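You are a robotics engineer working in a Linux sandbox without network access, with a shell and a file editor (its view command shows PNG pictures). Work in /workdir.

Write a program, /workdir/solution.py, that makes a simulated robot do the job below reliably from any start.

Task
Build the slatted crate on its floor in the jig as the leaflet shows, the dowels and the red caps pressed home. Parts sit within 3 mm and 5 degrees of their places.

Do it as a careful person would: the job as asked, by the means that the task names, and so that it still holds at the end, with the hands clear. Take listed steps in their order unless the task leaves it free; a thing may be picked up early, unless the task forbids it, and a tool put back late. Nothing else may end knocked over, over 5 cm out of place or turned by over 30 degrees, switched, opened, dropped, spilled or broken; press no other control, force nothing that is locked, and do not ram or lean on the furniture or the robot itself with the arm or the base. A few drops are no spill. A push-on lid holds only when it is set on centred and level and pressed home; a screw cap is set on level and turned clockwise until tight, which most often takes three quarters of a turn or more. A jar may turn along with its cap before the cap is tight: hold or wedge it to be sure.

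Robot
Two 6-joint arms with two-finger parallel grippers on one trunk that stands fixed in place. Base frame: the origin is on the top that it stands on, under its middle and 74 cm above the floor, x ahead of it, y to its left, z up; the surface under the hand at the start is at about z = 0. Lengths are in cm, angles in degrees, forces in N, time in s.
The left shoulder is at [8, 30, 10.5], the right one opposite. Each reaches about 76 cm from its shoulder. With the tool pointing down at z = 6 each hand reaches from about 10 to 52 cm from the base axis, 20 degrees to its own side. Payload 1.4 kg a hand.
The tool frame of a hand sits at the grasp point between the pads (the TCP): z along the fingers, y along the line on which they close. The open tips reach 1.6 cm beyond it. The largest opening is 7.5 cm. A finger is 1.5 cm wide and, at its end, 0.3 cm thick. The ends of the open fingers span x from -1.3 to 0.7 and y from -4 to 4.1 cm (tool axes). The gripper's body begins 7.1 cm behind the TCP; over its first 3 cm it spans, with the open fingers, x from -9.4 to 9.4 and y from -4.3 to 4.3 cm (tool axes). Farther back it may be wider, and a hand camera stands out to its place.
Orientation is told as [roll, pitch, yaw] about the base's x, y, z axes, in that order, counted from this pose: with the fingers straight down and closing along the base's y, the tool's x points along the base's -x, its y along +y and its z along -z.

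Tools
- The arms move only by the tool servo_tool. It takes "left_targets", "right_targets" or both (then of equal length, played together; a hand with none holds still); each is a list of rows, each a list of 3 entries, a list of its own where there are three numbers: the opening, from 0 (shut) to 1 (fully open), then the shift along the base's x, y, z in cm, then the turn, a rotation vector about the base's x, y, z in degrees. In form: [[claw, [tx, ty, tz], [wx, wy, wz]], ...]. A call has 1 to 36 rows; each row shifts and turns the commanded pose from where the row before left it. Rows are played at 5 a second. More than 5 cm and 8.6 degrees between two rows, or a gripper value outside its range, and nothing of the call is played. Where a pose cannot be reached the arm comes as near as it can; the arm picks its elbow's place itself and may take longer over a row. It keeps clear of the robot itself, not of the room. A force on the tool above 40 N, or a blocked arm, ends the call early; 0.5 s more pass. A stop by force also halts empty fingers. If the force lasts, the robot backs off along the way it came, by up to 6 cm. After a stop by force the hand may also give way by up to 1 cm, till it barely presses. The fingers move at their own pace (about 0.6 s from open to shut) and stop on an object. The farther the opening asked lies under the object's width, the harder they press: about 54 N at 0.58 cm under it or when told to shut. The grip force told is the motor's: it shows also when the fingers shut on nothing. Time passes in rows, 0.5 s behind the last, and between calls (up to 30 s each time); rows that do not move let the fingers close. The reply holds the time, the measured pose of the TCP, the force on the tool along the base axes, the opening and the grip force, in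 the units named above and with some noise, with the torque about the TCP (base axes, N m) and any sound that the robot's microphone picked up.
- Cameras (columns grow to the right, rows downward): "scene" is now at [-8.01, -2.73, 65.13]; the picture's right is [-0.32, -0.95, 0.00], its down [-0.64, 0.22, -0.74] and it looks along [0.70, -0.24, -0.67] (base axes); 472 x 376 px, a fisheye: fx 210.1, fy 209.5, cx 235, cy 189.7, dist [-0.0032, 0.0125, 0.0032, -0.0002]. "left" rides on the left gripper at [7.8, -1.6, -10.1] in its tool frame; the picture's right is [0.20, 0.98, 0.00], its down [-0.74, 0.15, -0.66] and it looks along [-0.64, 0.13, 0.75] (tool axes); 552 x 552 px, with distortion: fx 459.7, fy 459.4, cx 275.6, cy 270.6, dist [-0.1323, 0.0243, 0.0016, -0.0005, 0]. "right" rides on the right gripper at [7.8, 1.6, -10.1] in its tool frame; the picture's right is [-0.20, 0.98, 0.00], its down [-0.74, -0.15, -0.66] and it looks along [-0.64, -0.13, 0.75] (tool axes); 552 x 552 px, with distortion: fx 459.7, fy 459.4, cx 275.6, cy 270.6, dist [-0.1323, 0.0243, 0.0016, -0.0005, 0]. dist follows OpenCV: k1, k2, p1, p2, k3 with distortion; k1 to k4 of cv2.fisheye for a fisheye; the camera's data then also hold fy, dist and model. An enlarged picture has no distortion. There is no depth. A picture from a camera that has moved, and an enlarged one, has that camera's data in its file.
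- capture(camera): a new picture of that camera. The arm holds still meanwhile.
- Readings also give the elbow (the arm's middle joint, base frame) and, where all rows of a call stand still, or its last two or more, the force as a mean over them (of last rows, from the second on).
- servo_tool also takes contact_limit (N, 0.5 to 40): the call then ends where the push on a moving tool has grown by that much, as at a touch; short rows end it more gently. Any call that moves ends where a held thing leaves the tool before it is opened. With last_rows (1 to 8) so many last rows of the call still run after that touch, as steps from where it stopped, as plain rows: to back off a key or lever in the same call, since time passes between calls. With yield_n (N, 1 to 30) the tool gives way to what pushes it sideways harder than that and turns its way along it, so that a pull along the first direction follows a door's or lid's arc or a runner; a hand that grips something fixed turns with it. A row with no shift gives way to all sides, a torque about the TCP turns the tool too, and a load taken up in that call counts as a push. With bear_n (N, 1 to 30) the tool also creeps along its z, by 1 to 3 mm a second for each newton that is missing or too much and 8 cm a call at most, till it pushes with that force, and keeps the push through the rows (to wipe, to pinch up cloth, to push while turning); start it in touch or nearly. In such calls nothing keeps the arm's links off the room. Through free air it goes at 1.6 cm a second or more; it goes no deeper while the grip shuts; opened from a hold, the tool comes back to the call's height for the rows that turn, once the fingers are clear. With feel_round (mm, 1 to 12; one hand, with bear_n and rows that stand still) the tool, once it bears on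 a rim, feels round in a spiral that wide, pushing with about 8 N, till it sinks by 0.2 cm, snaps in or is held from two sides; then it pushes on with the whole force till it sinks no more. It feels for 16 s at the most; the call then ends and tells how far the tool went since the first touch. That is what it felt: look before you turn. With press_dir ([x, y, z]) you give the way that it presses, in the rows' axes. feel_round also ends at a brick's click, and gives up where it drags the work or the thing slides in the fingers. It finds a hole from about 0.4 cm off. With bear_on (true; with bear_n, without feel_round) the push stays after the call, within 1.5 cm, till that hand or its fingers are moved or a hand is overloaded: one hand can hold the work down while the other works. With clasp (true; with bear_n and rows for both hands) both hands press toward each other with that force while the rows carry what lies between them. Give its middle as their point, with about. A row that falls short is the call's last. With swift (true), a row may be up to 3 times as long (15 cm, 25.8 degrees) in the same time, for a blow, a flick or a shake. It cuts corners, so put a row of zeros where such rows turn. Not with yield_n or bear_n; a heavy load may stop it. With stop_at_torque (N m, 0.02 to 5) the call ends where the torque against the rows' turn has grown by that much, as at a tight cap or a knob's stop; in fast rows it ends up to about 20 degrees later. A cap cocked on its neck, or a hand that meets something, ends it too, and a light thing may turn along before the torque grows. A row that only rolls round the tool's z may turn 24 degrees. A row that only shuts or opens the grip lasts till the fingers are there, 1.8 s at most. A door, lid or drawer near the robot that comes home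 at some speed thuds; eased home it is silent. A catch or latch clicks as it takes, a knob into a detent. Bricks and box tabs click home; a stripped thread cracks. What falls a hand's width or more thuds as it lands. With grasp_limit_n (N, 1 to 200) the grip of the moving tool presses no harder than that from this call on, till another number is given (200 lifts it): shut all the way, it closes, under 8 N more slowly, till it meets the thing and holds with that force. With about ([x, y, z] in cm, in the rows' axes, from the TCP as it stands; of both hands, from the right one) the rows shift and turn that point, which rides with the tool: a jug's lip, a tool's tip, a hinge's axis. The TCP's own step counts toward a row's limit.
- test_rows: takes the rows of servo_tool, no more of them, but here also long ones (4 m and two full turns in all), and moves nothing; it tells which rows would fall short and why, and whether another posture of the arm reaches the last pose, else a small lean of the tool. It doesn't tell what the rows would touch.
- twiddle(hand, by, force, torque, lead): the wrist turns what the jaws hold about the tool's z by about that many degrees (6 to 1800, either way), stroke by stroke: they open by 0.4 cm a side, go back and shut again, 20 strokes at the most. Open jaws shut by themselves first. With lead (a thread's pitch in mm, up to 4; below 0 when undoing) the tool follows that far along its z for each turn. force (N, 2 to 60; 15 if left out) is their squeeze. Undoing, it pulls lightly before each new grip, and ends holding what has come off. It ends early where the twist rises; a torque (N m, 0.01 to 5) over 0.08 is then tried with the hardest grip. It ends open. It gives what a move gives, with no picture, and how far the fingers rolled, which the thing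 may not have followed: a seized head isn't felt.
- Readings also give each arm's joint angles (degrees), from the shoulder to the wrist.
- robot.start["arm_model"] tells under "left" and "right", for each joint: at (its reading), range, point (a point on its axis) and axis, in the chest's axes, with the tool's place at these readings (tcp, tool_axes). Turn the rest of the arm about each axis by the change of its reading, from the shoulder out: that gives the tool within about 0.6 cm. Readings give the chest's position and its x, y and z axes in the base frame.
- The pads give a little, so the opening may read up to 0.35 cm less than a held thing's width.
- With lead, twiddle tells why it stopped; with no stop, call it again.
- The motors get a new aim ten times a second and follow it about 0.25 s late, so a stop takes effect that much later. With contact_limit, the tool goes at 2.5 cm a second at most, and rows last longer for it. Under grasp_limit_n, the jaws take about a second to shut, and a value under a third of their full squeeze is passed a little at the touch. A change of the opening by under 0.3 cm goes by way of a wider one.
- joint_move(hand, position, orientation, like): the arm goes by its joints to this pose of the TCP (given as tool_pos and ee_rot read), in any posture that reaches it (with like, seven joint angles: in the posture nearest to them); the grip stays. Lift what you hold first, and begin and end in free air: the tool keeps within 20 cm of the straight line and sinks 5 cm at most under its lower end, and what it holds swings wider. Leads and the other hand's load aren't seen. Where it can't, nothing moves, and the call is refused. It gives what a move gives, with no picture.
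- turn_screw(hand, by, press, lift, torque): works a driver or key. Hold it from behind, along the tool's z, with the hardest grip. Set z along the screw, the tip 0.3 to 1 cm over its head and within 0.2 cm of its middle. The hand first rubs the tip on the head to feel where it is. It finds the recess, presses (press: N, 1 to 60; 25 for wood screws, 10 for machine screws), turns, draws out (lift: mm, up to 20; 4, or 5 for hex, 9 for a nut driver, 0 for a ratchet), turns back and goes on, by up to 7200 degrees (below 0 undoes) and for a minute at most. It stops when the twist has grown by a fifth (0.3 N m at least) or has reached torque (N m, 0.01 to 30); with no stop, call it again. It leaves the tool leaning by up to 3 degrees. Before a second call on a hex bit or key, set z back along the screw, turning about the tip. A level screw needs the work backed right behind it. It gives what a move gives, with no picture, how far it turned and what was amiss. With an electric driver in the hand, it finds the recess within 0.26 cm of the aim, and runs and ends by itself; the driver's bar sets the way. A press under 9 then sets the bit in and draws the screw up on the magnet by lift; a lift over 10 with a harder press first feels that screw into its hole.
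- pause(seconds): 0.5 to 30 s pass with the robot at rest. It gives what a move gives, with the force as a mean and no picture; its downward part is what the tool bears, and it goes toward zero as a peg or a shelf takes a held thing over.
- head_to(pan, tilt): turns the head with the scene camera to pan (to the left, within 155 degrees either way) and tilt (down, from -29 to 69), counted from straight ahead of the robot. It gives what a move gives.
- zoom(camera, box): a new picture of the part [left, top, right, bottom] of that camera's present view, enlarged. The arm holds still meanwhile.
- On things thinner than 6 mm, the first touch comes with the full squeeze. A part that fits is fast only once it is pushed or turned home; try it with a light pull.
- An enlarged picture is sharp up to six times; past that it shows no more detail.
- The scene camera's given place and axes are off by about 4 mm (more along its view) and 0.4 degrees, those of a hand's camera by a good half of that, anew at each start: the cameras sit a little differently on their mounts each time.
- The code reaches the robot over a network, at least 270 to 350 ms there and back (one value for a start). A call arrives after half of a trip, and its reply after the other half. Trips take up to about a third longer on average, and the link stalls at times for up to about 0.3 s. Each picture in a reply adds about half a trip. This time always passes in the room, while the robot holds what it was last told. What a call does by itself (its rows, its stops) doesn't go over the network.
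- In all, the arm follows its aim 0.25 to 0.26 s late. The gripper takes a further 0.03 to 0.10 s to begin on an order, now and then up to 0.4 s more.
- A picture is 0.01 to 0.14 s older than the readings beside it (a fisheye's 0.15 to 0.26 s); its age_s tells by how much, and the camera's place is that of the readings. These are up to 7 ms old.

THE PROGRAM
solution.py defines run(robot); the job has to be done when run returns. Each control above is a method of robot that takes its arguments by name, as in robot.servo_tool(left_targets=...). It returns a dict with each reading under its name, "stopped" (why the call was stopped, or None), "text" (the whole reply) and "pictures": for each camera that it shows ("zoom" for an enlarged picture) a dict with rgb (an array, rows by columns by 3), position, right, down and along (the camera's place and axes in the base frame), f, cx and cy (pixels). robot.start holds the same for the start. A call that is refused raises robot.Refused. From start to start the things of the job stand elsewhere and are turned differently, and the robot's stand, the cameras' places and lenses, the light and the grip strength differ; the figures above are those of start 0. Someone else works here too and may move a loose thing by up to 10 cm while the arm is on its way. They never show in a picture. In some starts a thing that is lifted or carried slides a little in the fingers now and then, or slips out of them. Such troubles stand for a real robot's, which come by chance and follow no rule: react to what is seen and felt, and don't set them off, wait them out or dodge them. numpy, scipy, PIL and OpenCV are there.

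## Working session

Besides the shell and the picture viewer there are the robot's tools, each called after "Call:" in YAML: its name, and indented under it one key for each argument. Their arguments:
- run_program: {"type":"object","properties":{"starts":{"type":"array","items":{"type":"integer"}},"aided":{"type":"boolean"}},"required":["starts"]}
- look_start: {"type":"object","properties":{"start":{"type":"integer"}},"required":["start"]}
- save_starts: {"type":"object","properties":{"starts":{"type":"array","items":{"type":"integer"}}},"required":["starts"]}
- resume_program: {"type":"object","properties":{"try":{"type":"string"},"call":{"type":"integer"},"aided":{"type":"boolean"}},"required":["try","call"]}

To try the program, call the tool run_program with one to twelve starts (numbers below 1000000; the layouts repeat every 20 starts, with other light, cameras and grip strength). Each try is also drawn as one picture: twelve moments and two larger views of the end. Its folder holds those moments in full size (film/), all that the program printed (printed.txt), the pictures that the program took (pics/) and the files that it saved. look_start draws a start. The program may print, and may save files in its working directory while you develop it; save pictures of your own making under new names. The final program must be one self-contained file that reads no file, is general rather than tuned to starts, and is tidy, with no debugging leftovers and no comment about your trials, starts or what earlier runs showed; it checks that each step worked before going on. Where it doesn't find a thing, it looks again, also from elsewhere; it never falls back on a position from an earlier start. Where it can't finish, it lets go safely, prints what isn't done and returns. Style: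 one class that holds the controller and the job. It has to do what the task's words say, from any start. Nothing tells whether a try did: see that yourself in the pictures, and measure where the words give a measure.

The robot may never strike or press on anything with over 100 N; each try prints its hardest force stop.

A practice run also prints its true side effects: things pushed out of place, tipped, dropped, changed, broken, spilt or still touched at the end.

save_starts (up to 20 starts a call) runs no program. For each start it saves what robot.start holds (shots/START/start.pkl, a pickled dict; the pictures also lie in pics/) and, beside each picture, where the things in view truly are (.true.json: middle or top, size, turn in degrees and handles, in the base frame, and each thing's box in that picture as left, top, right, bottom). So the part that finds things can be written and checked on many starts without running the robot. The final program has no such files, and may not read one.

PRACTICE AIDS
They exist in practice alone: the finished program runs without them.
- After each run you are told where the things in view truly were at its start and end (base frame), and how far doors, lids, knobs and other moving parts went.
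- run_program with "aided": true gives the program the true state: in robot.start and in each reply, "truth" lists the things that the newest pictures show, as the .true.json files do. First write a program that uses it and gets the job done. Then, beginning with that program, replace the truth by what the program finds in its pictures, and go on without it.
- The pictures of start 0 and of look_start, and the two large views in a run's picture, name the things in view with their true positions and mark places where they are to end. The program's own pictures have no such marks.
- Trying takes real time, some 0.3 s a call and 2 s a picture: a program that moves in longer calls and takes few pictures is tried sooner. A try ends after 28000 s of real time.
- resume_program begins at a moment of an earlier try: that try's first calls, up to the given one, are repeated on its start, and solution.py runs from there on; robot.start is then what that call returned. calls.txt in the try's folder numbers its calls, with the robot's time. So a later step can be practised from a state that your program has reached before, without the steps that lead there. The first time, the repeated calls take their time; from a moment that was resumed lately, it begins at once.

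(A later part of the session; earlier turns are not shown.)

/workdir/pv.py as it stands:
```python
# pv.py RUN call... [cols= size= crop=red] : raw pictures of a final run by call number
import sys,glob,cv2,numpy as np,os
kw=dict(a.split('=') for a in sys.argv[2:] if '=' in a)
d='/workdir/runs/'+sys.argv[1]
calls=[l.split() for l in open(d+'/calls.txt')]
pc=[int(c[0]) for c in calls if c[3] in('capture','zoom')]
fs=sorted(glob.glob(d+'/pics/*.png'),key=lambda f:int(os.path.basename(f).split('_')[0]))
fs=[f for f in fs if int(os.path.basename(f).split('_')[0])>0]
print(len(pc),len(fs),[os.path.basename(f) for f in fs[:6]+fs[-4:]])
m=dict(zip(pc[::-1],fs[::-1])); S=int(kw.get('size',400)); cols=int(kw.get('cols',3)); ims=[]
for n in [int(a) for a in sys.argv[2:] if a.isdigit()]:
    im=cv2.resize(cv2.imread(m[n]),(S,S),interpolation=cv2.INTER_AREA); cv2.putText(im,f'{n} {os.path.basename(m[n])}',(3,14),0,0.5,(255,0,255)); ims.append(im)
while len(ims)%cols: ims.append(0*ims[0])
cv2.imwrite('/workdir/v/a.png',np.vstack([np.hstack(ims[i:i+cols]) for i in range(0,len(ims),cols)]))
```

Call:
run_program:
  starts: [1000,1001,1003,1004,1005,1006,1010,1011,1014,1015,1016,1018]

```text
start 1000: the program ran to its end; ended at 1725 s after 993 calls; force stops 0; side effects: none; picture: runs/040_start1000/film.png
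truly, at the start (base frame, cm): long drilled slat middle [22.9, 21.3, 0.8], turned 86.0 degrees; long drilled slat middle [38.3, 20.7, 0.8], turned -87.0 degrees; short drilled slat middle [19.4, -37.6, 0.8], turned 43.0 degrees; short drilled slat middle [61.7, -39.6, 0.8], turned -56.0 degrees; green slat middle [27.8, 20.0, 0.8], turned -90.0 degrees; green slat middle [44.9, 18.5, 0.8], turned -95.0 degrees; short drilled slat middle [14.7, -4.3, 0.8], turned 88.0 degrees; short drilled slat middle [57.6, -18.2, 0.8], turned -35.0 degrees; long drilled slat middle [49.8, 20.0, 0.8], turned -90.0 degrees; long drilled slat middle [33.3, 20.0, 0.8], turned -90.0 degrees; crate handle middle [38.6, -36.7, 2.3], turned -85.0 degrees; crate handle middle [49.9, -35.3, 2.3], turned -87.0 degrees; corner dowel middle [23.8, -51.0, 6.8], turned -90.0 degrees; dowel cap middle [20.2, -14.9, 1.1], turned -169.0 degrees; dowel cap middle [31.6, -41.8, 1.1], turned -142.0 degrees; dowel cap middle [20.3, 5.4, 1.1], turned 32.0 degrees
truly, at the end (base frame, cm): long drilled slat middle [29.2, -10.0, 3.6], turned 90.0 degrees; long drilled slat middle [29.2, -10.1, 10.0], turned -90.0 degrees; short drilled slat middle [35.2, -0.1, 5.2], turned 0.0 degrees; short drilled slat middle [35.2, -0.1, 8.4], turned 0.0 degrees; green slat middle [29.2, -10.1, 6.8], turned -90.0 degrees; green slat middle [41.2, -10.0, 6.8], turned -90.0 degrees; short drilled slat middle [35.3, -20.0, 5.2], turned 0.0 degrees; short drilled slat middle [35.2, -20.1, 8.4], turned 0.0 degrees; long drilled slat middle [41.2, -10.0, 10.0], turned -90.0 degrees; long drilled slat middle [41.2, -10.1, 3.6], turned -90.0 degrees; crate handle middle [35.2, -20.1, 13.1], turned 0.0 degrees; crate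 handle middle [35.2, -0.1, 13.1], turned 0.0 degrees; dowel cap middle [41.2, -0.1, 13.5], turned -133.0 degrees; dowel cap middle [41.2, -20.1, 13.5], turned 127.0 degrees; dowel cap middle [29.2, 0.0, 13.5], turned -110.0 degrees; dowel cap middle [29.2, -20.0, 13.5], turned -40.0 degrees
The crate is built.

start 1001: the program ran to its end; ended at 2072 s after 1219 calls; force stops 0; side effects: none; picture: runs/040_start1001/film.png
truly, at the start (base frame, cm): long drilled slat middle [13.0, 50.6, 0.8], turned -134.0 degrees; long drilled slat middle [38.3, 40.0, 0.8], turned -91.0 degrees; short drilled slat middle [9.2, -6.5, 0.8], turned 85.0 degrees; short drilled slat middle [55.6, 1.6, 0.8], turned 92.0 degrees; green slat middle [28.4, 40.1, 0.8], turned -86.0 degrees; green slat middle [45.2, 42.0, 0.8], turned -88.0 degrees; short drilled slat middle [48.8, -7.5, 0.8], turned 74.0 degrees; short drilled slat middle [24.3, -16.8, 0.8], turned -130.0 degrees; long drilled slat middle [50.4, 41.9, 0.8], turned -90.0 degrees; long drilled slat middle [33.3, 40.0, 0.8], turned -90.0 degrees; crate handle middle [38.8, -16.1, 2.3], turned 70.0 degrees; crate handle middle [58.6, -31.1, 2.3], turned 14.0 degrees; corner dowel middle [23.8, -31.0, 6.8], turned -90.0 degrees; corner dowel middle [28.9, -31.3, 6.8], turned -90.0 degrees; corner dowel middle [33.8, -31.0, 6.8], turned -90.0 degrees; corner dowel middle [38.8, -31.0, 6.8], turned -90.0 degrees
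truly, at the end (base frame, cm): long drilled slat middle [41.2, 9.9, 3.6], turned 90.0 degrees; long drilled slat middle [41.2, 9.9, 10.0], turned 90.0 degrees; short drilled slat middle [35.2, 19.9, 5.2], turned -180.0 degrees; short drilled slat middle [35.2, 19.9, 8.4], turned -180.0 degrees; green slat middle [41.2, 9.9, 6.8], turned 90.0 degrees; green slat middle [29.2, 9.9, 6.8], turned 90.0 degrees; short drilled slat middle [35.1, -0.1, 8.4], turned 0.0 degrees; short drilled slat middle [35.2, 0.0, 5.2], turned -180.0 degrees; long drilled slat middle [29.2, 9.9, 10.0], turned 90.0 degrees; long drilled slat middle [29.2, 9.9, 3.6], turned 90.0 degrees; crate handle middle [35.1, 19.9, 13.1], turned -180.0 degrees; crate handle middle [35.1, -0.2, 13.1], turned 0.0 degrees; dowel cap middle [41.2, 19.9, 13.5], turned 143.0 degrees; dowel cap middle [29.2, -0.1, 13.5], turned -49.0 degrees; dowel cap middle [41.2, -0.1, 13.5], turned 92.0 degrees; dowel cap middle [29.2, 19.9, 13.5], turned -33.0 degrees
Setback: the left arm stopped (stopped in row 12 (left hand): the held thing left the tool; the commanded pose is now the measured one).
A cap slipped from the left hand.
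The crate is built.

start 1003: the program ran to its end; ended at 1945 s after 1169 calls; force stops 0; side effects: none; picture: runs/040_start1003/film.png
truly, at the start (base frame, cm): long drilled slat middle [25.9, 33.9, 0.8], turned -85.0 degrees; long drilled slat middle [37.9, 28.3, 0.8], turned -89.0 degrees; short drilled slat middle [18.7, -22.9, 0.8], turned 171.0 degrees; short drilled slat middle [48.5, -26.0, 0.8], turned -91.0 degrees; green slat middle [15.9, 23.3, 0.8], turned -85.0 degrees; green slat middle [43.7, 30.3, 0.8], turned -94.0 degrees; short drilled slat middle [13.5, -1.9, 0.8], turned -58.0 degrees; short drilled slat middle [37.3, -27.1, 0.8], turned -117.0 degrees; long drilled slat middle [50.2, 30.2, 0.8], turned -91.0 degrees; long drilled slat middle [32.4, 33.7, 0.8], turned -89.0 degrees; crate handle middle [35.3, -46.5, 2.3], turned -179.0 degrees; crate handle middle [57.1, -20.4, 2.3], turned 119.0 degrees; corner dowel middle [38.8, -41.0, 6.8], turned -90.0 degrees; dowel cap middle [20.6, -15.2, 1.1], turned -36.0 degrees; dowel cap middle [28.0, -15.9, 1.1], turned 83.0 degrees; dowel cap middle [4.8, -17.8, 1.1], turned 25.0 degrees
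truly, at the end (base frame, cm): long drilled slat middle [29.3, 0.0, 10.0], turned 89.0 degrees; long drilled slat middle [29.3, 0.0, 3.6], turned -90.0 degrees; short drilled slat middle [35.2, -10.0, 5.2], turned 180.0 degrees; short drilled slat middle [35.2, -10.0, 8.4], turned 179.0 degrees; green slat middle [41.2, -0.1, 6.8], turned -90.0 degrees; green slat middle [29.3, 0.1, 6.8], turned 90.0 degrees; short drilled slat middle [35.4, 10.0, 5.2], turned -1.0 degrees; short drilled slat middle [35.4, 10.0, 8.4], turned -1.0 degrees; long drilled slat middle [41.3, -0.1, 10.0], turned 89.0 degrees; long drilled slat middle [41.2, 0.0, 3.6], turned 90.0 degrees; crate handle middle [35.3, 9.9, 13.1], turned 179.0 degrees; crate handle middle [35.3, -10.1, 13.1], turned 180.0 degrees; dowel cap middle [41.3, 9.9, 13.5], turned 4.0 degrees; dowel cap middle [29.3, 10.0, 13.5], turned -137.0 degrees; dowel cap middle [29.2, -10.0, 13.5], turned 54.0 degrees; dowel cap middle [41.2, -10.1, 13.5], turned -42.0 degrees
The crate is built.

start 1004: the program ran to its end; ended at 2100 s after 1127 calls; force stops 0; side effects: none; picture: runs/040_start1004/film.png
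truly, at the start (base frame, cm): long drilled slat middle [1.1, 47.4, 0.8], turned -36.0 degrees; long drilled slat middle [33.5, 53.0, 0.8], turned -85.0 degrees; short drilled slat middle [19.9, -4.3, 0.8], turned -118.0 degrees; short drilled slat middle [48.2, -16.8, 0.8], turned 178.0 degrees; green slat middle [17.2, 50.7, 0.8], turned -96.0 degrees; green slat middle [40.4, 57.5, 0.8], turned -88.0 degrees; short drilled slat middle [7.6, -12.8, 0.8], turned 76.0 degrees; short drilled slat middle [35.6, -1.4, 0.8], turned -95.0 degrees; long drilled slat middle [44.8, 55.0, 0.8], turned -90.0 degrees; long drilled slat middle [25.0, 56.4, 0.8], turned -89.0 degrees; crate handle middle [10.5, 10.7, 2.3], turned 166.0 degrees; crate handle middle [52.4, 12.5, 2.3], turned 132.0 degrees; corner dowel middle [18.8, -16.0, 6.8], turned -90.0 degrees; corner dowel middle [23.8, -16.0, 6.8], turned -90.0 degrees; corner dowel middle [28.8, -16.0, 6.8], turned -90.0 degrees; corner dowel middle [33.8, -16.0, 6.8], turned -90.0 degrees
truly, at the end (base frame, cm): long drilled slat middle [24.2, 24.9, 3.6], turned -90.0 degrees; long drilled slat middle [36.2, 24.9, 10.0], turned 90.0 degrees; short drilled slat middle [30.3, 34.9, 8.4], turned 0.0 degrees; short drilled slat middle [30.2, 14.9, 8.4], turned -180.0 degrees; green slat middle [36.2, 24.9, 6.8], turned 90.0 degrees; green slat middle [24.2, 24.9, 6.8], turned 90.0 degrees; short drilled slat middle [30.2, 34.9, 5.2], turned -180.0 degrees; short drilled slat middle [30.3, 14.9, 5.2], turned 0.0 degrees; long drilled slat middle [24.2, 24.9, 10.0], turned 90.0 degrees; long drilled slat middle [36.2, 24.9, 3.6], turned 90.0 degrees; crate handle middle [30.2, 34.9, 13.1], turned -180.0 degrees;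 crate handle middle [30.2, 14.9, 13.1], turned -180.0 degrees; dowel cap middle [24.2, 34.9, 13.5], turned 167.0 degrees; dowel cap middle [24.2, 14.9, 13.5], turned 175.0 degrees; dowel cap middle [36.2, 34.9, 13.5], turned 175.0 degrees; dowel cap middle [36.2, 14.9, 13.5], turned -108.0 degrees
Setback: the left arm can't get there.
Setback: the right arm can't get there.
Setback: the left arm stopped (stopped in row 12 (left hand): the held thing left the tool; the commanded pose is now the measured one).
A long slat slipped from the left hand.
The crate is built.

start 1005: the program ran to its end; ended at 1876 s after 979 calls; force stops 0; side effects: none; picture: runs/040_start1005/film.png
truly, at the start (base frame, cm): long drilled slat middle [14.9, 6.2, 0.8], turned -84.0 degrees; long drilled slat middle [38.2, 15.6, 0.8], turned 91.0 degrees; short drilled slat middle [9.6, -43.8, 0.8], turned -27.0 degrees; short drilled slat middle [29.5, -45.1, 0.8], turned 72.0 degrees; green slat middle [27.1, 12.3, 0.8], turned -87.0 degrees; green slat middle [43.9, 11.0, 0.8], turned -94.0 degrees; short drilled slat middle [3.9, -56.0, 0.8], turned -155.0 degrees; short drilled slat middle [37.0, -46.3, 0.8], turned -86.0 degrees; long drilled slat middle [48.8, 1.5, 0.8], turned -90.0 degrees; long drilled slat middle [32.6, 9.7, 0.8], turned -90.0 degrees; crate handle middle [15.3, -23.5, 2.3], turned -102.0 degrees; crate handle middle [51.8, -43.8, 2.3], turned 27.0 degrees; corner dowel middle [23.8, -61.0, 6.8], turned -90.0 degrees; corner dowel middle [28.8, -61.0, 6.8], turned -90.0 degrees; corner dowel middle [33.8, -61.0, 6.8], turned -90.0 degrees; corner dowel middle [38.8, -61.0, 6.8], turned -90.0 degrees
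truly, at the end (base frame, cm): long drilled slat middle [41.2, -20.0, 3.6], turned -90.0 degrees; long drilled slat middle [29.2, -20.1, 10.0], turned 90.0 degrees; short drilled slat middle [35.2, -10.0, 5.2], turned 0.0 degrees; short drilled slat middle [35.3, -30.0, 8.4], turned 180.0 degrees; green slat middle [41.2, -20.0, 6.8], turned -90.0 degrees; green slat middle [29.2, -20.1, 6.8], turned -90.0 degrees; short drilled slat middle [35.2, -10.0, 8.4], turned 0.0 degrees; short drilled slat middle [35.2, -30.0, 5.2], turned 0.0 degrees; long drilled slat middle [41.2, -20.1, 10.0], turned -90.0 degrees; long drilled slat middle [29.2, -20.0, 3.6], turned -90.0 degrees; crate handle middle [6.7, -67.9, 1.2], turned -91.0 degrees; crate handle middle [35.2, -10.0, 13.1], turned 0.0 degrees; corner dowel middle [41.2, -10.0, 7.4], turned -1.0 degrees; corner dowel middle [29.2, -10.0, 7.4], turned 15.0 degrees; dowel cap middle [51.0, -19.9, 1.1], turned 166.0 degrees; dowel cap middle [21.9, -40.3, 1.1], turned -47.0 degrees
Setback: the right arm stopped (stopped in row 11 (right hand): the held thing left the tool; the commanded pose is now the measured one).
A green slat slipped from the right hand.
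Setback: the right arm stopped (stopped in row 8 (right hand): the held thing left the tool; the commanded pose is now the measured one).
A green slat slipped from the right hand.
Setback: the left arm stopped (stopped in row 1 (left hand): the held thing left the tool; the commanded pose is now the measured one).
A handle slipped from the left hand.
Setback: the left arm stopped (stopped in row 13 (left hand): the held thing left the tool; the commanded pose is now the measured one).
A handle slipped from the left hand.
Setback: the left arm can't get there.
Setback: the handle isn't where it was.
Setback: the right arm stopped (stopped in row 15 (right hand): the held thing left the tool; the commanded pose is now the measured one).
A handle slipped from the right hand.
Setback: the handle isn't where it was.
Setback: the right arm can't get there.
Setback: the handle isn't where it was.
Stopped because the handle isn't where it was. Not done: handle, cap, cap, cap, cap.

start 1006: the program ran to its end; ended at 2031 s after 1181 calls; force stops 0; side effects: none; picture: runs/040_start1006/film.png
truly, at the start (base frame, cm): long drilled slat middle [13.4, 50.9, 0.8], turned 86.0 degrees; long drilled slat middle [39.2, 48.8, 0.8], turned -93.0 degrees; short drilled slat middle [28.9, -6.9, 0.8], turned -64.0 degrees; short drilled slat middle [54.6, 12.9, 0.8], turned -45.0 degrees; green slat middle [23.4, 50.9, 0.8], turned -85.0 degrees; green slat middle [44.9, 47.2, 0.8], turned -95.0 degrees; short drilled slat middle [64.1, -3.9, 0.8], turned -70.0 degrees; short drilled slat middle [38.1, -6.1, 0.8], turned -90.0 degrees; long drilled slat middle [50.5, 43.5, 0.8], turned -92.0 degrees; long drilled slat middle [33.0, 51.9, 0.8], turned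 -93.0 degrees; crate handle middle [15.8, 1.6, 2.3], turned 85.0 degrees; crate handle middle [55.4, -19.8, 2.3], turned -163.0 degrees; corner dowel middle [23.8, -21.0, 6.8], turned -90.0 degrees; corner dowel middle [28.8, -21.0, 6.8], turned -90.0 degrees; corner dowel middle [33.8, -21.0, 6.8], turned -90.0 degrees; corner dowel middle [38.8, -21.0, 6.8], turned -90.0 degrees
truly, at the end (base frame, cm): long drilled slat middle [41.2, 20.0, 3.6], turned -90.0 degrees; long drilled slat middle [41.2, 20.0, 10.0], turned 90.0 degrees; short drilled slat middle [35.2, 30.0, 5.2], turned 0.0 degrees; short drilled slat middle [35.2, 30.0, 8.4], turned 0.0 degrees; green slat middle [41.2, 20.0, 6.8], turned 90.0 degrees; green slat middle [29.2, 20.0, 6.8], turned 90.0 degrees; short drilled slat middle [35.2, 10.0, 8.4], turned 0.0 degrees; short drilled slat middle [35.2, 10.0, 5.2], turned 0.0 degrees; long drilled slat middle [29.2, 20.0, 10.0], turned 90.0 degrees; long drilled slat middle [29.2, 20.0, 3.6], turned 90.0 degrees; crate handle middle [35.2, 30.0, 13.1], turned 180.0 degrees; crate handle middle [35.2, 10.0, 13.1], turned 180.0 degrees; dowel cap middle [41.2, 10.0, 13.5], turned -124.0 degrees; dowel cap middle [29.2, 30.0, 13.5], turned 63.0 degrees; dowel cap middle [29.2, 10.0, 13.5], turned -67.0 degrees; dowel cap middle [41.2, 30.0, 13.5], turned 141.0 degrees
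Setback: parts are missing: long.
Setback: parts are missing: long.
Setback: parts are missing: long.
Setback: parts are missing: long.
The crate is built.

start 1010: the program ran to its end; ended at 1979 s after 1153 calls; force stops 0; side effects: none; picture: runs/040_start1010/film.png
truly, at the start (base frame, cm): long drilled slat middle [22.3, 10.0, 0.8], turned -90.0 degrees; long drilled slat middle [13.3, -5.2, 0.8], turned 92.0 degrees; short drilled slat middle [27.7, -46.2, 0.8], turned -60.0 degrees; short drilled slat middle [56.9, -62.7, 0.8], turned 168.0 degrees; green slat middle [28.1, 8.8, 0.8], turned -85.0 degrees; green slat middle [44.5, 10.1, 0.8], turned -96.0 degrees; short drilled slat middle [12.9, -46.3, 0.8], turned -119.0 degrees; short drilled slat middle [37.1, -45.7, 0.8], turned -89.0 degrees; long drilled slat middle [49.8, 10.0, 0.8], turned -90.0 degrees; long drilled slat middle [37.5, 13.6, 0.8], turned -98.0 degrees; crate handle middle [57.3, -31.6, 2.3], turned -131.0 degrees; crate handle middle [54.4, -50.5, 2.3], turned -23.0 degrees; corner dowel middle [23.8, -61.0, 6.8], turned -90.0 degrees; corner dowel middle [33.8, -61.0, 6.8], turned -90.0 degrees; corner dowel middle [38.8, -61.0, 6.8], turned -90.0 degrees; dowel cap middle [20.8, -12.9, 1.1], turned -84.0 degrees
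truly, at the end (base frame, cm): long drilled slat middle [29.2, -20.0, 3.6], turned -90.0 degrees; long drilled slat middle [41.2, -19.9, 3.6], turned 90.0 degrees; short drilled slat middle [35.2, -10.0, 5.2], turned 0.0 degrees; short drilled slat middle [35.2, -30.0, 8.4], turned -180.0 degrees; green slat middle [41.2, -20.0, 6.8], turned -90.0 degrees; green slat middle [29.2, -20.0, 6.8], turned -90.0 degrees; short drilled slat middle [35.2, -29.9, 5.2], turned 0.0 degrees; short drilled slat middle [35.1, -10.0, 8.4], turned 0.0 degrees; long drilled slat middle [29.2, -19.9, 10.0], turned -90.0 degrees; long drilled slat middle [41.2, -20.0, 10.0], turned -90.0 degrees; crate handle middle [35.2, -29.9, 13.1], turned 180.0 degrees; crate handle middle [35.1, -10.0, 13.1], turned 0.0 degrees; dowel cap middle [29.2, -30.0, 13.5], turned -127.0 degrees; dowel cap middle [41.2, -30.0, 13.5], turned -162.0 degrees; dowel cap middle [41.1, -10.0, 13.4], turned 57.0 degrees; dowel cap middle [29.2, -10.0, 13.5], turned -18.0 degrees
Setback: the dowel isn't in its place.
The crate is built.

start 1011: the program ran to its end; ended at 1932 s after 1230 calls; force stops 0; side effects: none; picture: runs/040_start1011/film.png
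truly, at the start (base frame, cm): long drilled slat middle [23.1, 30.0, 0.8], turned -89.0 degrees; long drilled slat middle [38.0, 32.7, 0.8], turned -84.0 degrees; short drilled slat middle [54.1, -24.7, 0.8], turned 3.0 degrees; short drilled slat middle [49.7, -38.7, 0.8], turned 67.0 degrees; green slat middle [27.8, 30.0, 0.8], turned -90.0 degrees; green slat middle [43.8, 29.3, 0.8], turned -91.0 degrees; short drilled slat middle [20.8, -26.1, 0.8], turned 10.0 degrees; short drilled slat middle [26.7, -19.6, 0.8], turned 178.0 degrees; long drilled slat middle [49.5, 24.5, 0.8], turned -92.0 degrees; long drilled slat middle [32.2, 33.1, 0.8], turned 92.0 degrees; crate handle middle [55.4, -11.6, 2.3], turned 179.0 degrees; crate handle middle [61.5, -5.0, 2.3], turned 10.0 degrees; corner dowel middle [33.8, -41.0, 6.8], turned -90.0 degrees; corner dowel middle [38.8, -41.0, 6.8], turned -90.0 degrees; dowel cap middle [4.8, 14.1, 1.1], turned -15.0 degrees; dowel cap middle [20.3, -7.9, 1.1], turned 44.0 degrees
truly, at the end (base frame, cm): long drilled slat middle [41.2, 0.0, 3.6], turned -90.0 degrees; long drilled slat middle [41.2, 0.0, 10.0], turned -90.0 degrees; short drilled slat middle [35.2, -10.0, 5.2], turned 0.0 degrees; short drilled slat middle [35.2, -9.9, 8.4], turned 0.0 degrees; green slat middle [29.2, 0.0, 6.8], turned 90.0 degrees; green slat middle [41.2, 0.0, 6.8], turned 90.0 degrees; short drilled slat middle [35.2, 10.0, 8.4], turned -180.0 degrees; short drilled slat middle [35.2, 10.0, 5.2], turned 180.0 degrees; long drilled slat middle [29.2, 0.1, 10.0], turned -90.0 degrees; long drilled slat middle [29.2, 0.1, 3.6], turned -90.0 degrees; crate handle middle [35.1, -10.0, 13.1], turned 180.0 degrees; crate handle middle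 [35.2, 10.0, 13.1], turned 0.0 degrees; dowel cap middle [29.2, -10.0, 13.5], turned -58.0 degrees; dowel cap middle [41.2, 10.0, 13.5], turned 92.0 degrees; dowel cap middle [41.2, -10.0, 13.5], turned 43.0 degrees; dowel cap middle [29.2, 10.0, 13.5], turned 74.0 degrees
Setback: the robot's own body is in the way.
Setback: the robot's own body is in the way.
The crate is built.

start 1014: the program ran to its end; ended at 2007 s after 1168 calls; force stops 0; side effects: none; picture: runs/040_start1014/film.png
truly, at the start (base frame, cm): long drilled slat middle [19.0, 60.7, 0.8], turned -143.0 degrees; long drilled slat middle [39.6, 48.8, 0.8], turned -92.0 degrees; short drilled slat middle [27.9, -9.2, 0.8], turned -94.0 degrees; short drilled slat middle [39.8, -7.4, 0.8], turned 40.0 degrees; green slat middle [22.2, 21.5, 0.8], turned 95.0 degrees; green slat middle [44.3, 50.0, 0.8], turned -90.0 degrees; short drilled slat middle [4.5, -18.5, 0.8], turned 167.0 degrees; short drilled slat middle [55.1, -15.7, 0.8], turned 85.0 degrees; long drilled slat middle [49.1, 55.5, 0.8], turned -88.0 degrees; long drilled slat middle [33.2, 52.2, 0.8], turned -86.0 degrees; crate handle middle [11.8, 7.5, 2.3], turned -117.0 degrees; crate handle middle [63.5, 2.2, 2.3], turned 138.0 degrees; corner dowel middle [23.8, -21.0, 6.8], turned -90.0 degrees; corner dowel middle [28.8, -21.0, 6.8], turned -90.0 degrees; corner dowel middle [33.8, -21.0, 6.8], turned -90.0 degrees; corner dowel middle [38.8, -21.0, 6.8], turned -90.0 degrees
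truly, at the end (base frame, cm): long drilled slat middle [41.2, 20.0, 3.6], turned 90.0 degrees; long drilled slat middle [41.2, 20.0, 10.0], turned 90.0 degrees; short drilled slat middle [35.2, 30.0, 5.2], turned 0.0 degrees; short drilled slat middle [35.2, 10.0, 5.2], turned 0.0 degrees; green slat middle [41.2, 19.9, 6.8], turned 90.0 degrees; green slat middle [29.2, 19.9, 6.8], turned 90.0 degrees; short drilled slat middle [35.2, 30.0, 8.4], turned 0.0 degrees; short drilled slat middle [35.2, 10.0, 8.4], turned 0.0 degrees; long drilled slat middle [29.2, 20.0, 10.0], turned 90.0 degrees; long drilled slat middle [29.2, 20.0, 3.6], turned 90.0 degrees; crate handle middle [35.2, 30.0, 13.1], turned 0.0 degrees; crate handle middle [35.2, 10.0, 13.1], turned -180.0 degrees; dowel cap middle [29.2, 30.0, 13.5], turned -173.0 degrees; dowel cap middle [41.2, 10.0, 13.5], turned -122.0 degrees; dowel cap middle [41.2, 30.0, 13.5], turned -57.0 degrees; dowel cap middle [29.2, 10.0, 13.5], turned -101.0 degrees
The crate is built.

start 1015: the program ran to its end; ended at 1787 s after 1055 calls; force stops 0; side effects: none; picture: runs/040_start1015/film.png
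truly, at the start (base frame, cm): long drilled slat middle [11.7, 14.3, 0.8], turned 8.0 degrees; long drilled slat middle [38.1, 8.9, 0.8], turned -90.0 degrees; short drilled slat middle [25.3, -38.7, 0.8], turned 151.0 degrees; short drilled slat middle [56.8, -22.3, 0.8], turned 177.0 degrees; green slat middle [27.3, 12.1, 0.8], turned -87.0 degrees; green slat middle [43.0, 10.7, 0.8], turned -90.0 degrees; short drilled slat middle [5.2, -43.6, 0.8], turned 159.0 degrees; short drilled slat middle [60.4, -35.1, 0.8], turned 72.0 degrees; long drilled slat middle [48.9, 9.2, 0.8], turned -85.0 degrees; long drilled slat middle [33.8, 9.2, 0.8], turned -92.0 degrees; crate handle middle [58.6, -60.7, 2.3], turned -179.0 degrees; crate handle middle [40.6, -44.3, 2.3], turned -96.0 degrees; corner dowel middle [23.8, -61.0, 6.8], turned -90.0 degrees; corner dowel middle [28.8, -61.0, 6.8], turned -90.0 degrees; corner dowel middle [33.8, -61.0, 6.8], turned -90.0 degrees; dowel cap middle [49.3, -11.7, 1.1], turned 12.0 degrees
truly, at the end (base frame, cm): long drilled slat middle [29.2, -20.0, 3.6], turned 90.0 degrees; long drilled slat middle [41.2, -20.0, 10.0], turned -90.0 degrees; short drilled slat middle [35.1, -10.0, 5.2], turned 180.0 degrees; short drilled slat middle [35.2, -30.0, 5.2], turned -180.0 degrees; green slat middle [41.2, -20.0, 6.8], turned -90.0 degrees; green slat middle [29.2, -20.0, 6.8], turned -90.0 degrees; short drilled slat middle [35.1, -10.0, 8.4], turned 180.0 degrees; short drilled slat middle [35.2, -30.0, 8.4], turned 0.0 degrees; long drilled slat middle [29.2, -19.9, 10.0], turned -90.0 degrees; long drilled slat middle [41.2, -20.0, 3.6], turned -90.0 degrees; crate handle middle [35.2, -30.0, 13.1], turned -180.0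 degrees; crate handle middle [35.2, -10.1, 13.1], turned 180.0 degrees; dowel cap middle [29.2, -10.0, 13.5], turned 166.0 degrees; dowel cap middle [29.2, -30.0, 13.5], turned -65.0 degrees; dowel cap middle [41.2, -10.0, 13.5], turned -34.0 degrees; dowel cap middle [41.2, -30.0, 13.5], turned -100.0 degrees
Setback: no handle was within reach.
The crate is built.

start 1016: the program ran to its end; ended at 1796 s after 988 calls; force stops 0; side effects: none; picture: runs/040_start1016/film.png
truly, at the start (base frame, cm): long drilled slat middle [13.7, 74.3, 0.8], turned 70.0 degrees; long drilled slat middle [39.8, 69.7, 0.8], turned -88.0 degrees; short drilled slat middle [13.7, 45.8, 0.8], turned -110.0 degrees; short drilled slat middle [46.1, 9.3, 0.8], turned -89.0 degrees; green slat middle [26.5, 71.8, 0.8], turned -89.0 degrees; green slat middle [44.3, 70.0, 0.8], turned -90.0 degrees; short drilled slat middle [8.0, 14.1, 0.8], turned 48.0 degrees; short drilled slat middle [39.6, 13.7, 0.8], turned -109.0 degrees; long drilled slat middle [33.0, 67.7, 0.8], turned -91.0 degrees; crate handle middle [29.4, 14.2, 2.3], turned -85.0 degrees; crate handle middle [65.1, 17.6, 2.3], turned -90.0 degrees; corner dowel middle [23.8, -1.0, 6.8], turned -90.0 degrees; corner dowel middle [28.8, -1.0, 6.8], turned -90.0 degrees; corner dowel middle [33.8, -1.0, 6.8], turned -90.0 degrees; corner dowel middle [38.8, -1.0, 6.8], turned -90.0 degrees; dowel cap middle [50.8, 50.9, 1.1], turned 177.0 degrees
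truly, at the end (base frame, cm): long drilled slat middle [41.3, 39.9, 3.6], turned 90.0 degrees; long drilled slat middle [41.2, 39.9, 10.0], turned -90.0 degrees; short drilled slat middle [35.2, 29.9, 8.4], turned 180.0 degrees; short drilled slat middle [35.4, 49.9, 5.2], turned 0.0 degrees; green slat middle [41.3, 39.9, 6.8], turned -90.0 degrees; green slat middle [29.3, 39.9, 6.8], turned -90.0 degrees; short drilled slat middle [35.2, 29.9, 5.2], turned 180.0 degrees; short drilled slat middle [35.4, 49.9, 8.4], turned 0.0 degrees; long drilled slat middle [29.2, 39.9, 10.0], turned -90.0 degrees; long drilled slat middle [29.3, 40.0, 3.6], turned -90.0 degrees; crate handle middle [35.4, 49.9, 13.1], turned 0.0 degrees; crate handle middle [35.2, 29.9, 13.1], turned 0.0 degrees; dowel cap middle [41.3, 49.9, 13.5], turned -62.0 degrees; dowel cap middle [29.2, 30.0, 13.5], turned 89.0 degrees; dowel cap middle [41.2, 29.9, 13.5], turned 76.0 degrees; dowel cap middle [29.3, 50.0, 13.5], turned 115.0 degrees
The crate is built.

start 1018: the program ran to its end; ended at 1780 s after 1084 calls; force stops 0; side effects: none; picture: runs/040_start1018/film.png
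truly, at the start (base frame, cm): long drilled slat middle [22.1, 35.1, 0.8], turned 87.0 degrees; long drilled slat middle [40.9, 31.3, 0.8], turned -88.0 degrees; short drilled slat middle [53.0, -40.2, 0.8], turned 20.0 degrees; short drilled slat middle [60.2, -22.3, 0.8], turned -110.0 degrees; green slat middle [27.7, 34.6, 0.8], turned -91.0 degrees; green slat middle [46.1, 27.3, 0.8], turned 90.0 degrees; short drilled slat middle [20.8, -22.2, 0.8], turned 86.0 degrees; short drilled slat middle [35.3, -22.8, 0.8], turned -80.0 degrees; long drilled slat middle [49.8, 30.0, 0.8], turned -90.0 degrees; long drilled slat middle [32.4, 34.9, 0.8], turned -89.0 degrees; crate handle middle [16.9, -42.9, 2.3], turned -97.0 degrees; crate handle middle [57.4, -5.8, 2.3], turned -161.0 degrees; corner dowel middle [33.8, -41.0, 6.8], turned -90.0 degrees; corner dowel middle [38.8, -41.0, 6.8], turned -90.0 degrees; dowel cap middle [13.6, -12.9, 1.1], turned 149.0 degrees; dowel cap middle [9.0, -12.9, 1.1], turned 91.0 degrees
truly, at the end (base frame, cm): long drilled slat middle [29.2, -0.1, 3.6], turned -90.0 degrees; long drilled slat middle [41.1, -0.1, 10.0], turned -90.0 degrees; short drilled slat middle [35.2, -10.1, 5.2], turned 0.0 degrees; short drilled slat middle [35.2, 9.9, 8.4], turned 180.0 degrees; green slat middle [41.2, -0.1, 6.8], turned 90.0 degrees; green slat middle [29.2, -0.1, 6.8], turned 90.0 degrees; short drilled slat middle [35.1, 9.9, 5.2], turned 180.0 degrees; short drilled slat middle [35.1, -10.1, 8.4], turned -180.0 degrees; long drilled slat middle [29.2, -0.1, 10.0], turned -90.0 degrees; long drilled slat middle [41.2, -0.1, 3.6], turned 90.0 degrees; crate handle middle [35.1, 9.8, 13.1], turned 0.0 degrees; crate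 handle middle [35.1, -10.1, 13.1], turned -180.0 degrees; dowel cap middle [41.2, 9.9, 13.5], turned -166.0 degrees; dowel cap middle [29.2, 9.9, 13.5], turned -179.0 degrees; dowel cap middle [41.2, -10.1, 13.5], turned -19.0 degrees; dowel cap middle [29.2, -10.1, 13.5], turned 32.0 degrees
The crate is built.
```

```bash
cd /workdir; sed -n 790,979p runs/040_start1005/calls.txt | awk '{printf "%s%s ", $1, substr($4,1,1)}'; python pv.py 040_start1005 $(sed -n 850,979p runs/040_start1005/calls.txt | awk '$4=="capture"{print $1}' | tail -30) size=256 cols=6 >/dev/null
```

```text
790z 791s 792s 793s 794c 795c 796z 797s 798c 799s 800s 801s 802s 803c 804c 805z 806s 807s 808s 809c 810c 811z 812s 813s 814s 815s 816s 817z 818c 819c 820t 821t 822t 823t 824t 825t 826s 827t 828t 829t 830s 831c 832s 833c 834s 835s 836s 837c 838s 839s 840s 841s 842s 843z 844s 845s 846z 847s 848s 849c 850s 851s 852s 853s 854c 855s 856c 857s 858s 859s 860s 861s 862s 863z 864s 865s 866z 867s 868s 869c 870t 871t 872t 873s 874s 875s 876s 877c 878s 879c 880s 881s 882s 883c 884s 885c 886s 887s 888s 889s 890z 891t 892t 893t 894t 895s 896s 897c 898z 899z 900s 901z 902s 903s 904c 905s 906c 907s 908c 909s 910s 911s 912c 913s 914s 915s 916s 917z 918s 919z 920s 921c 922t 923t 924s 925c 926s 927c 928s 929s 930s 931c 932s 933s 934c 935z 936s 937s 938s 939s 940c 941s 942s 943s 944s 945c 946z 947z 948s 949s 950z 951s 952s 953c 954s 955s 956c 957s 958c 959s 960s 961s 962s 963c 964s 965s 966c 967s 968s 969s 970s 971z 972s 973c 974h 975c 976z 977s 978s 979s 
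```

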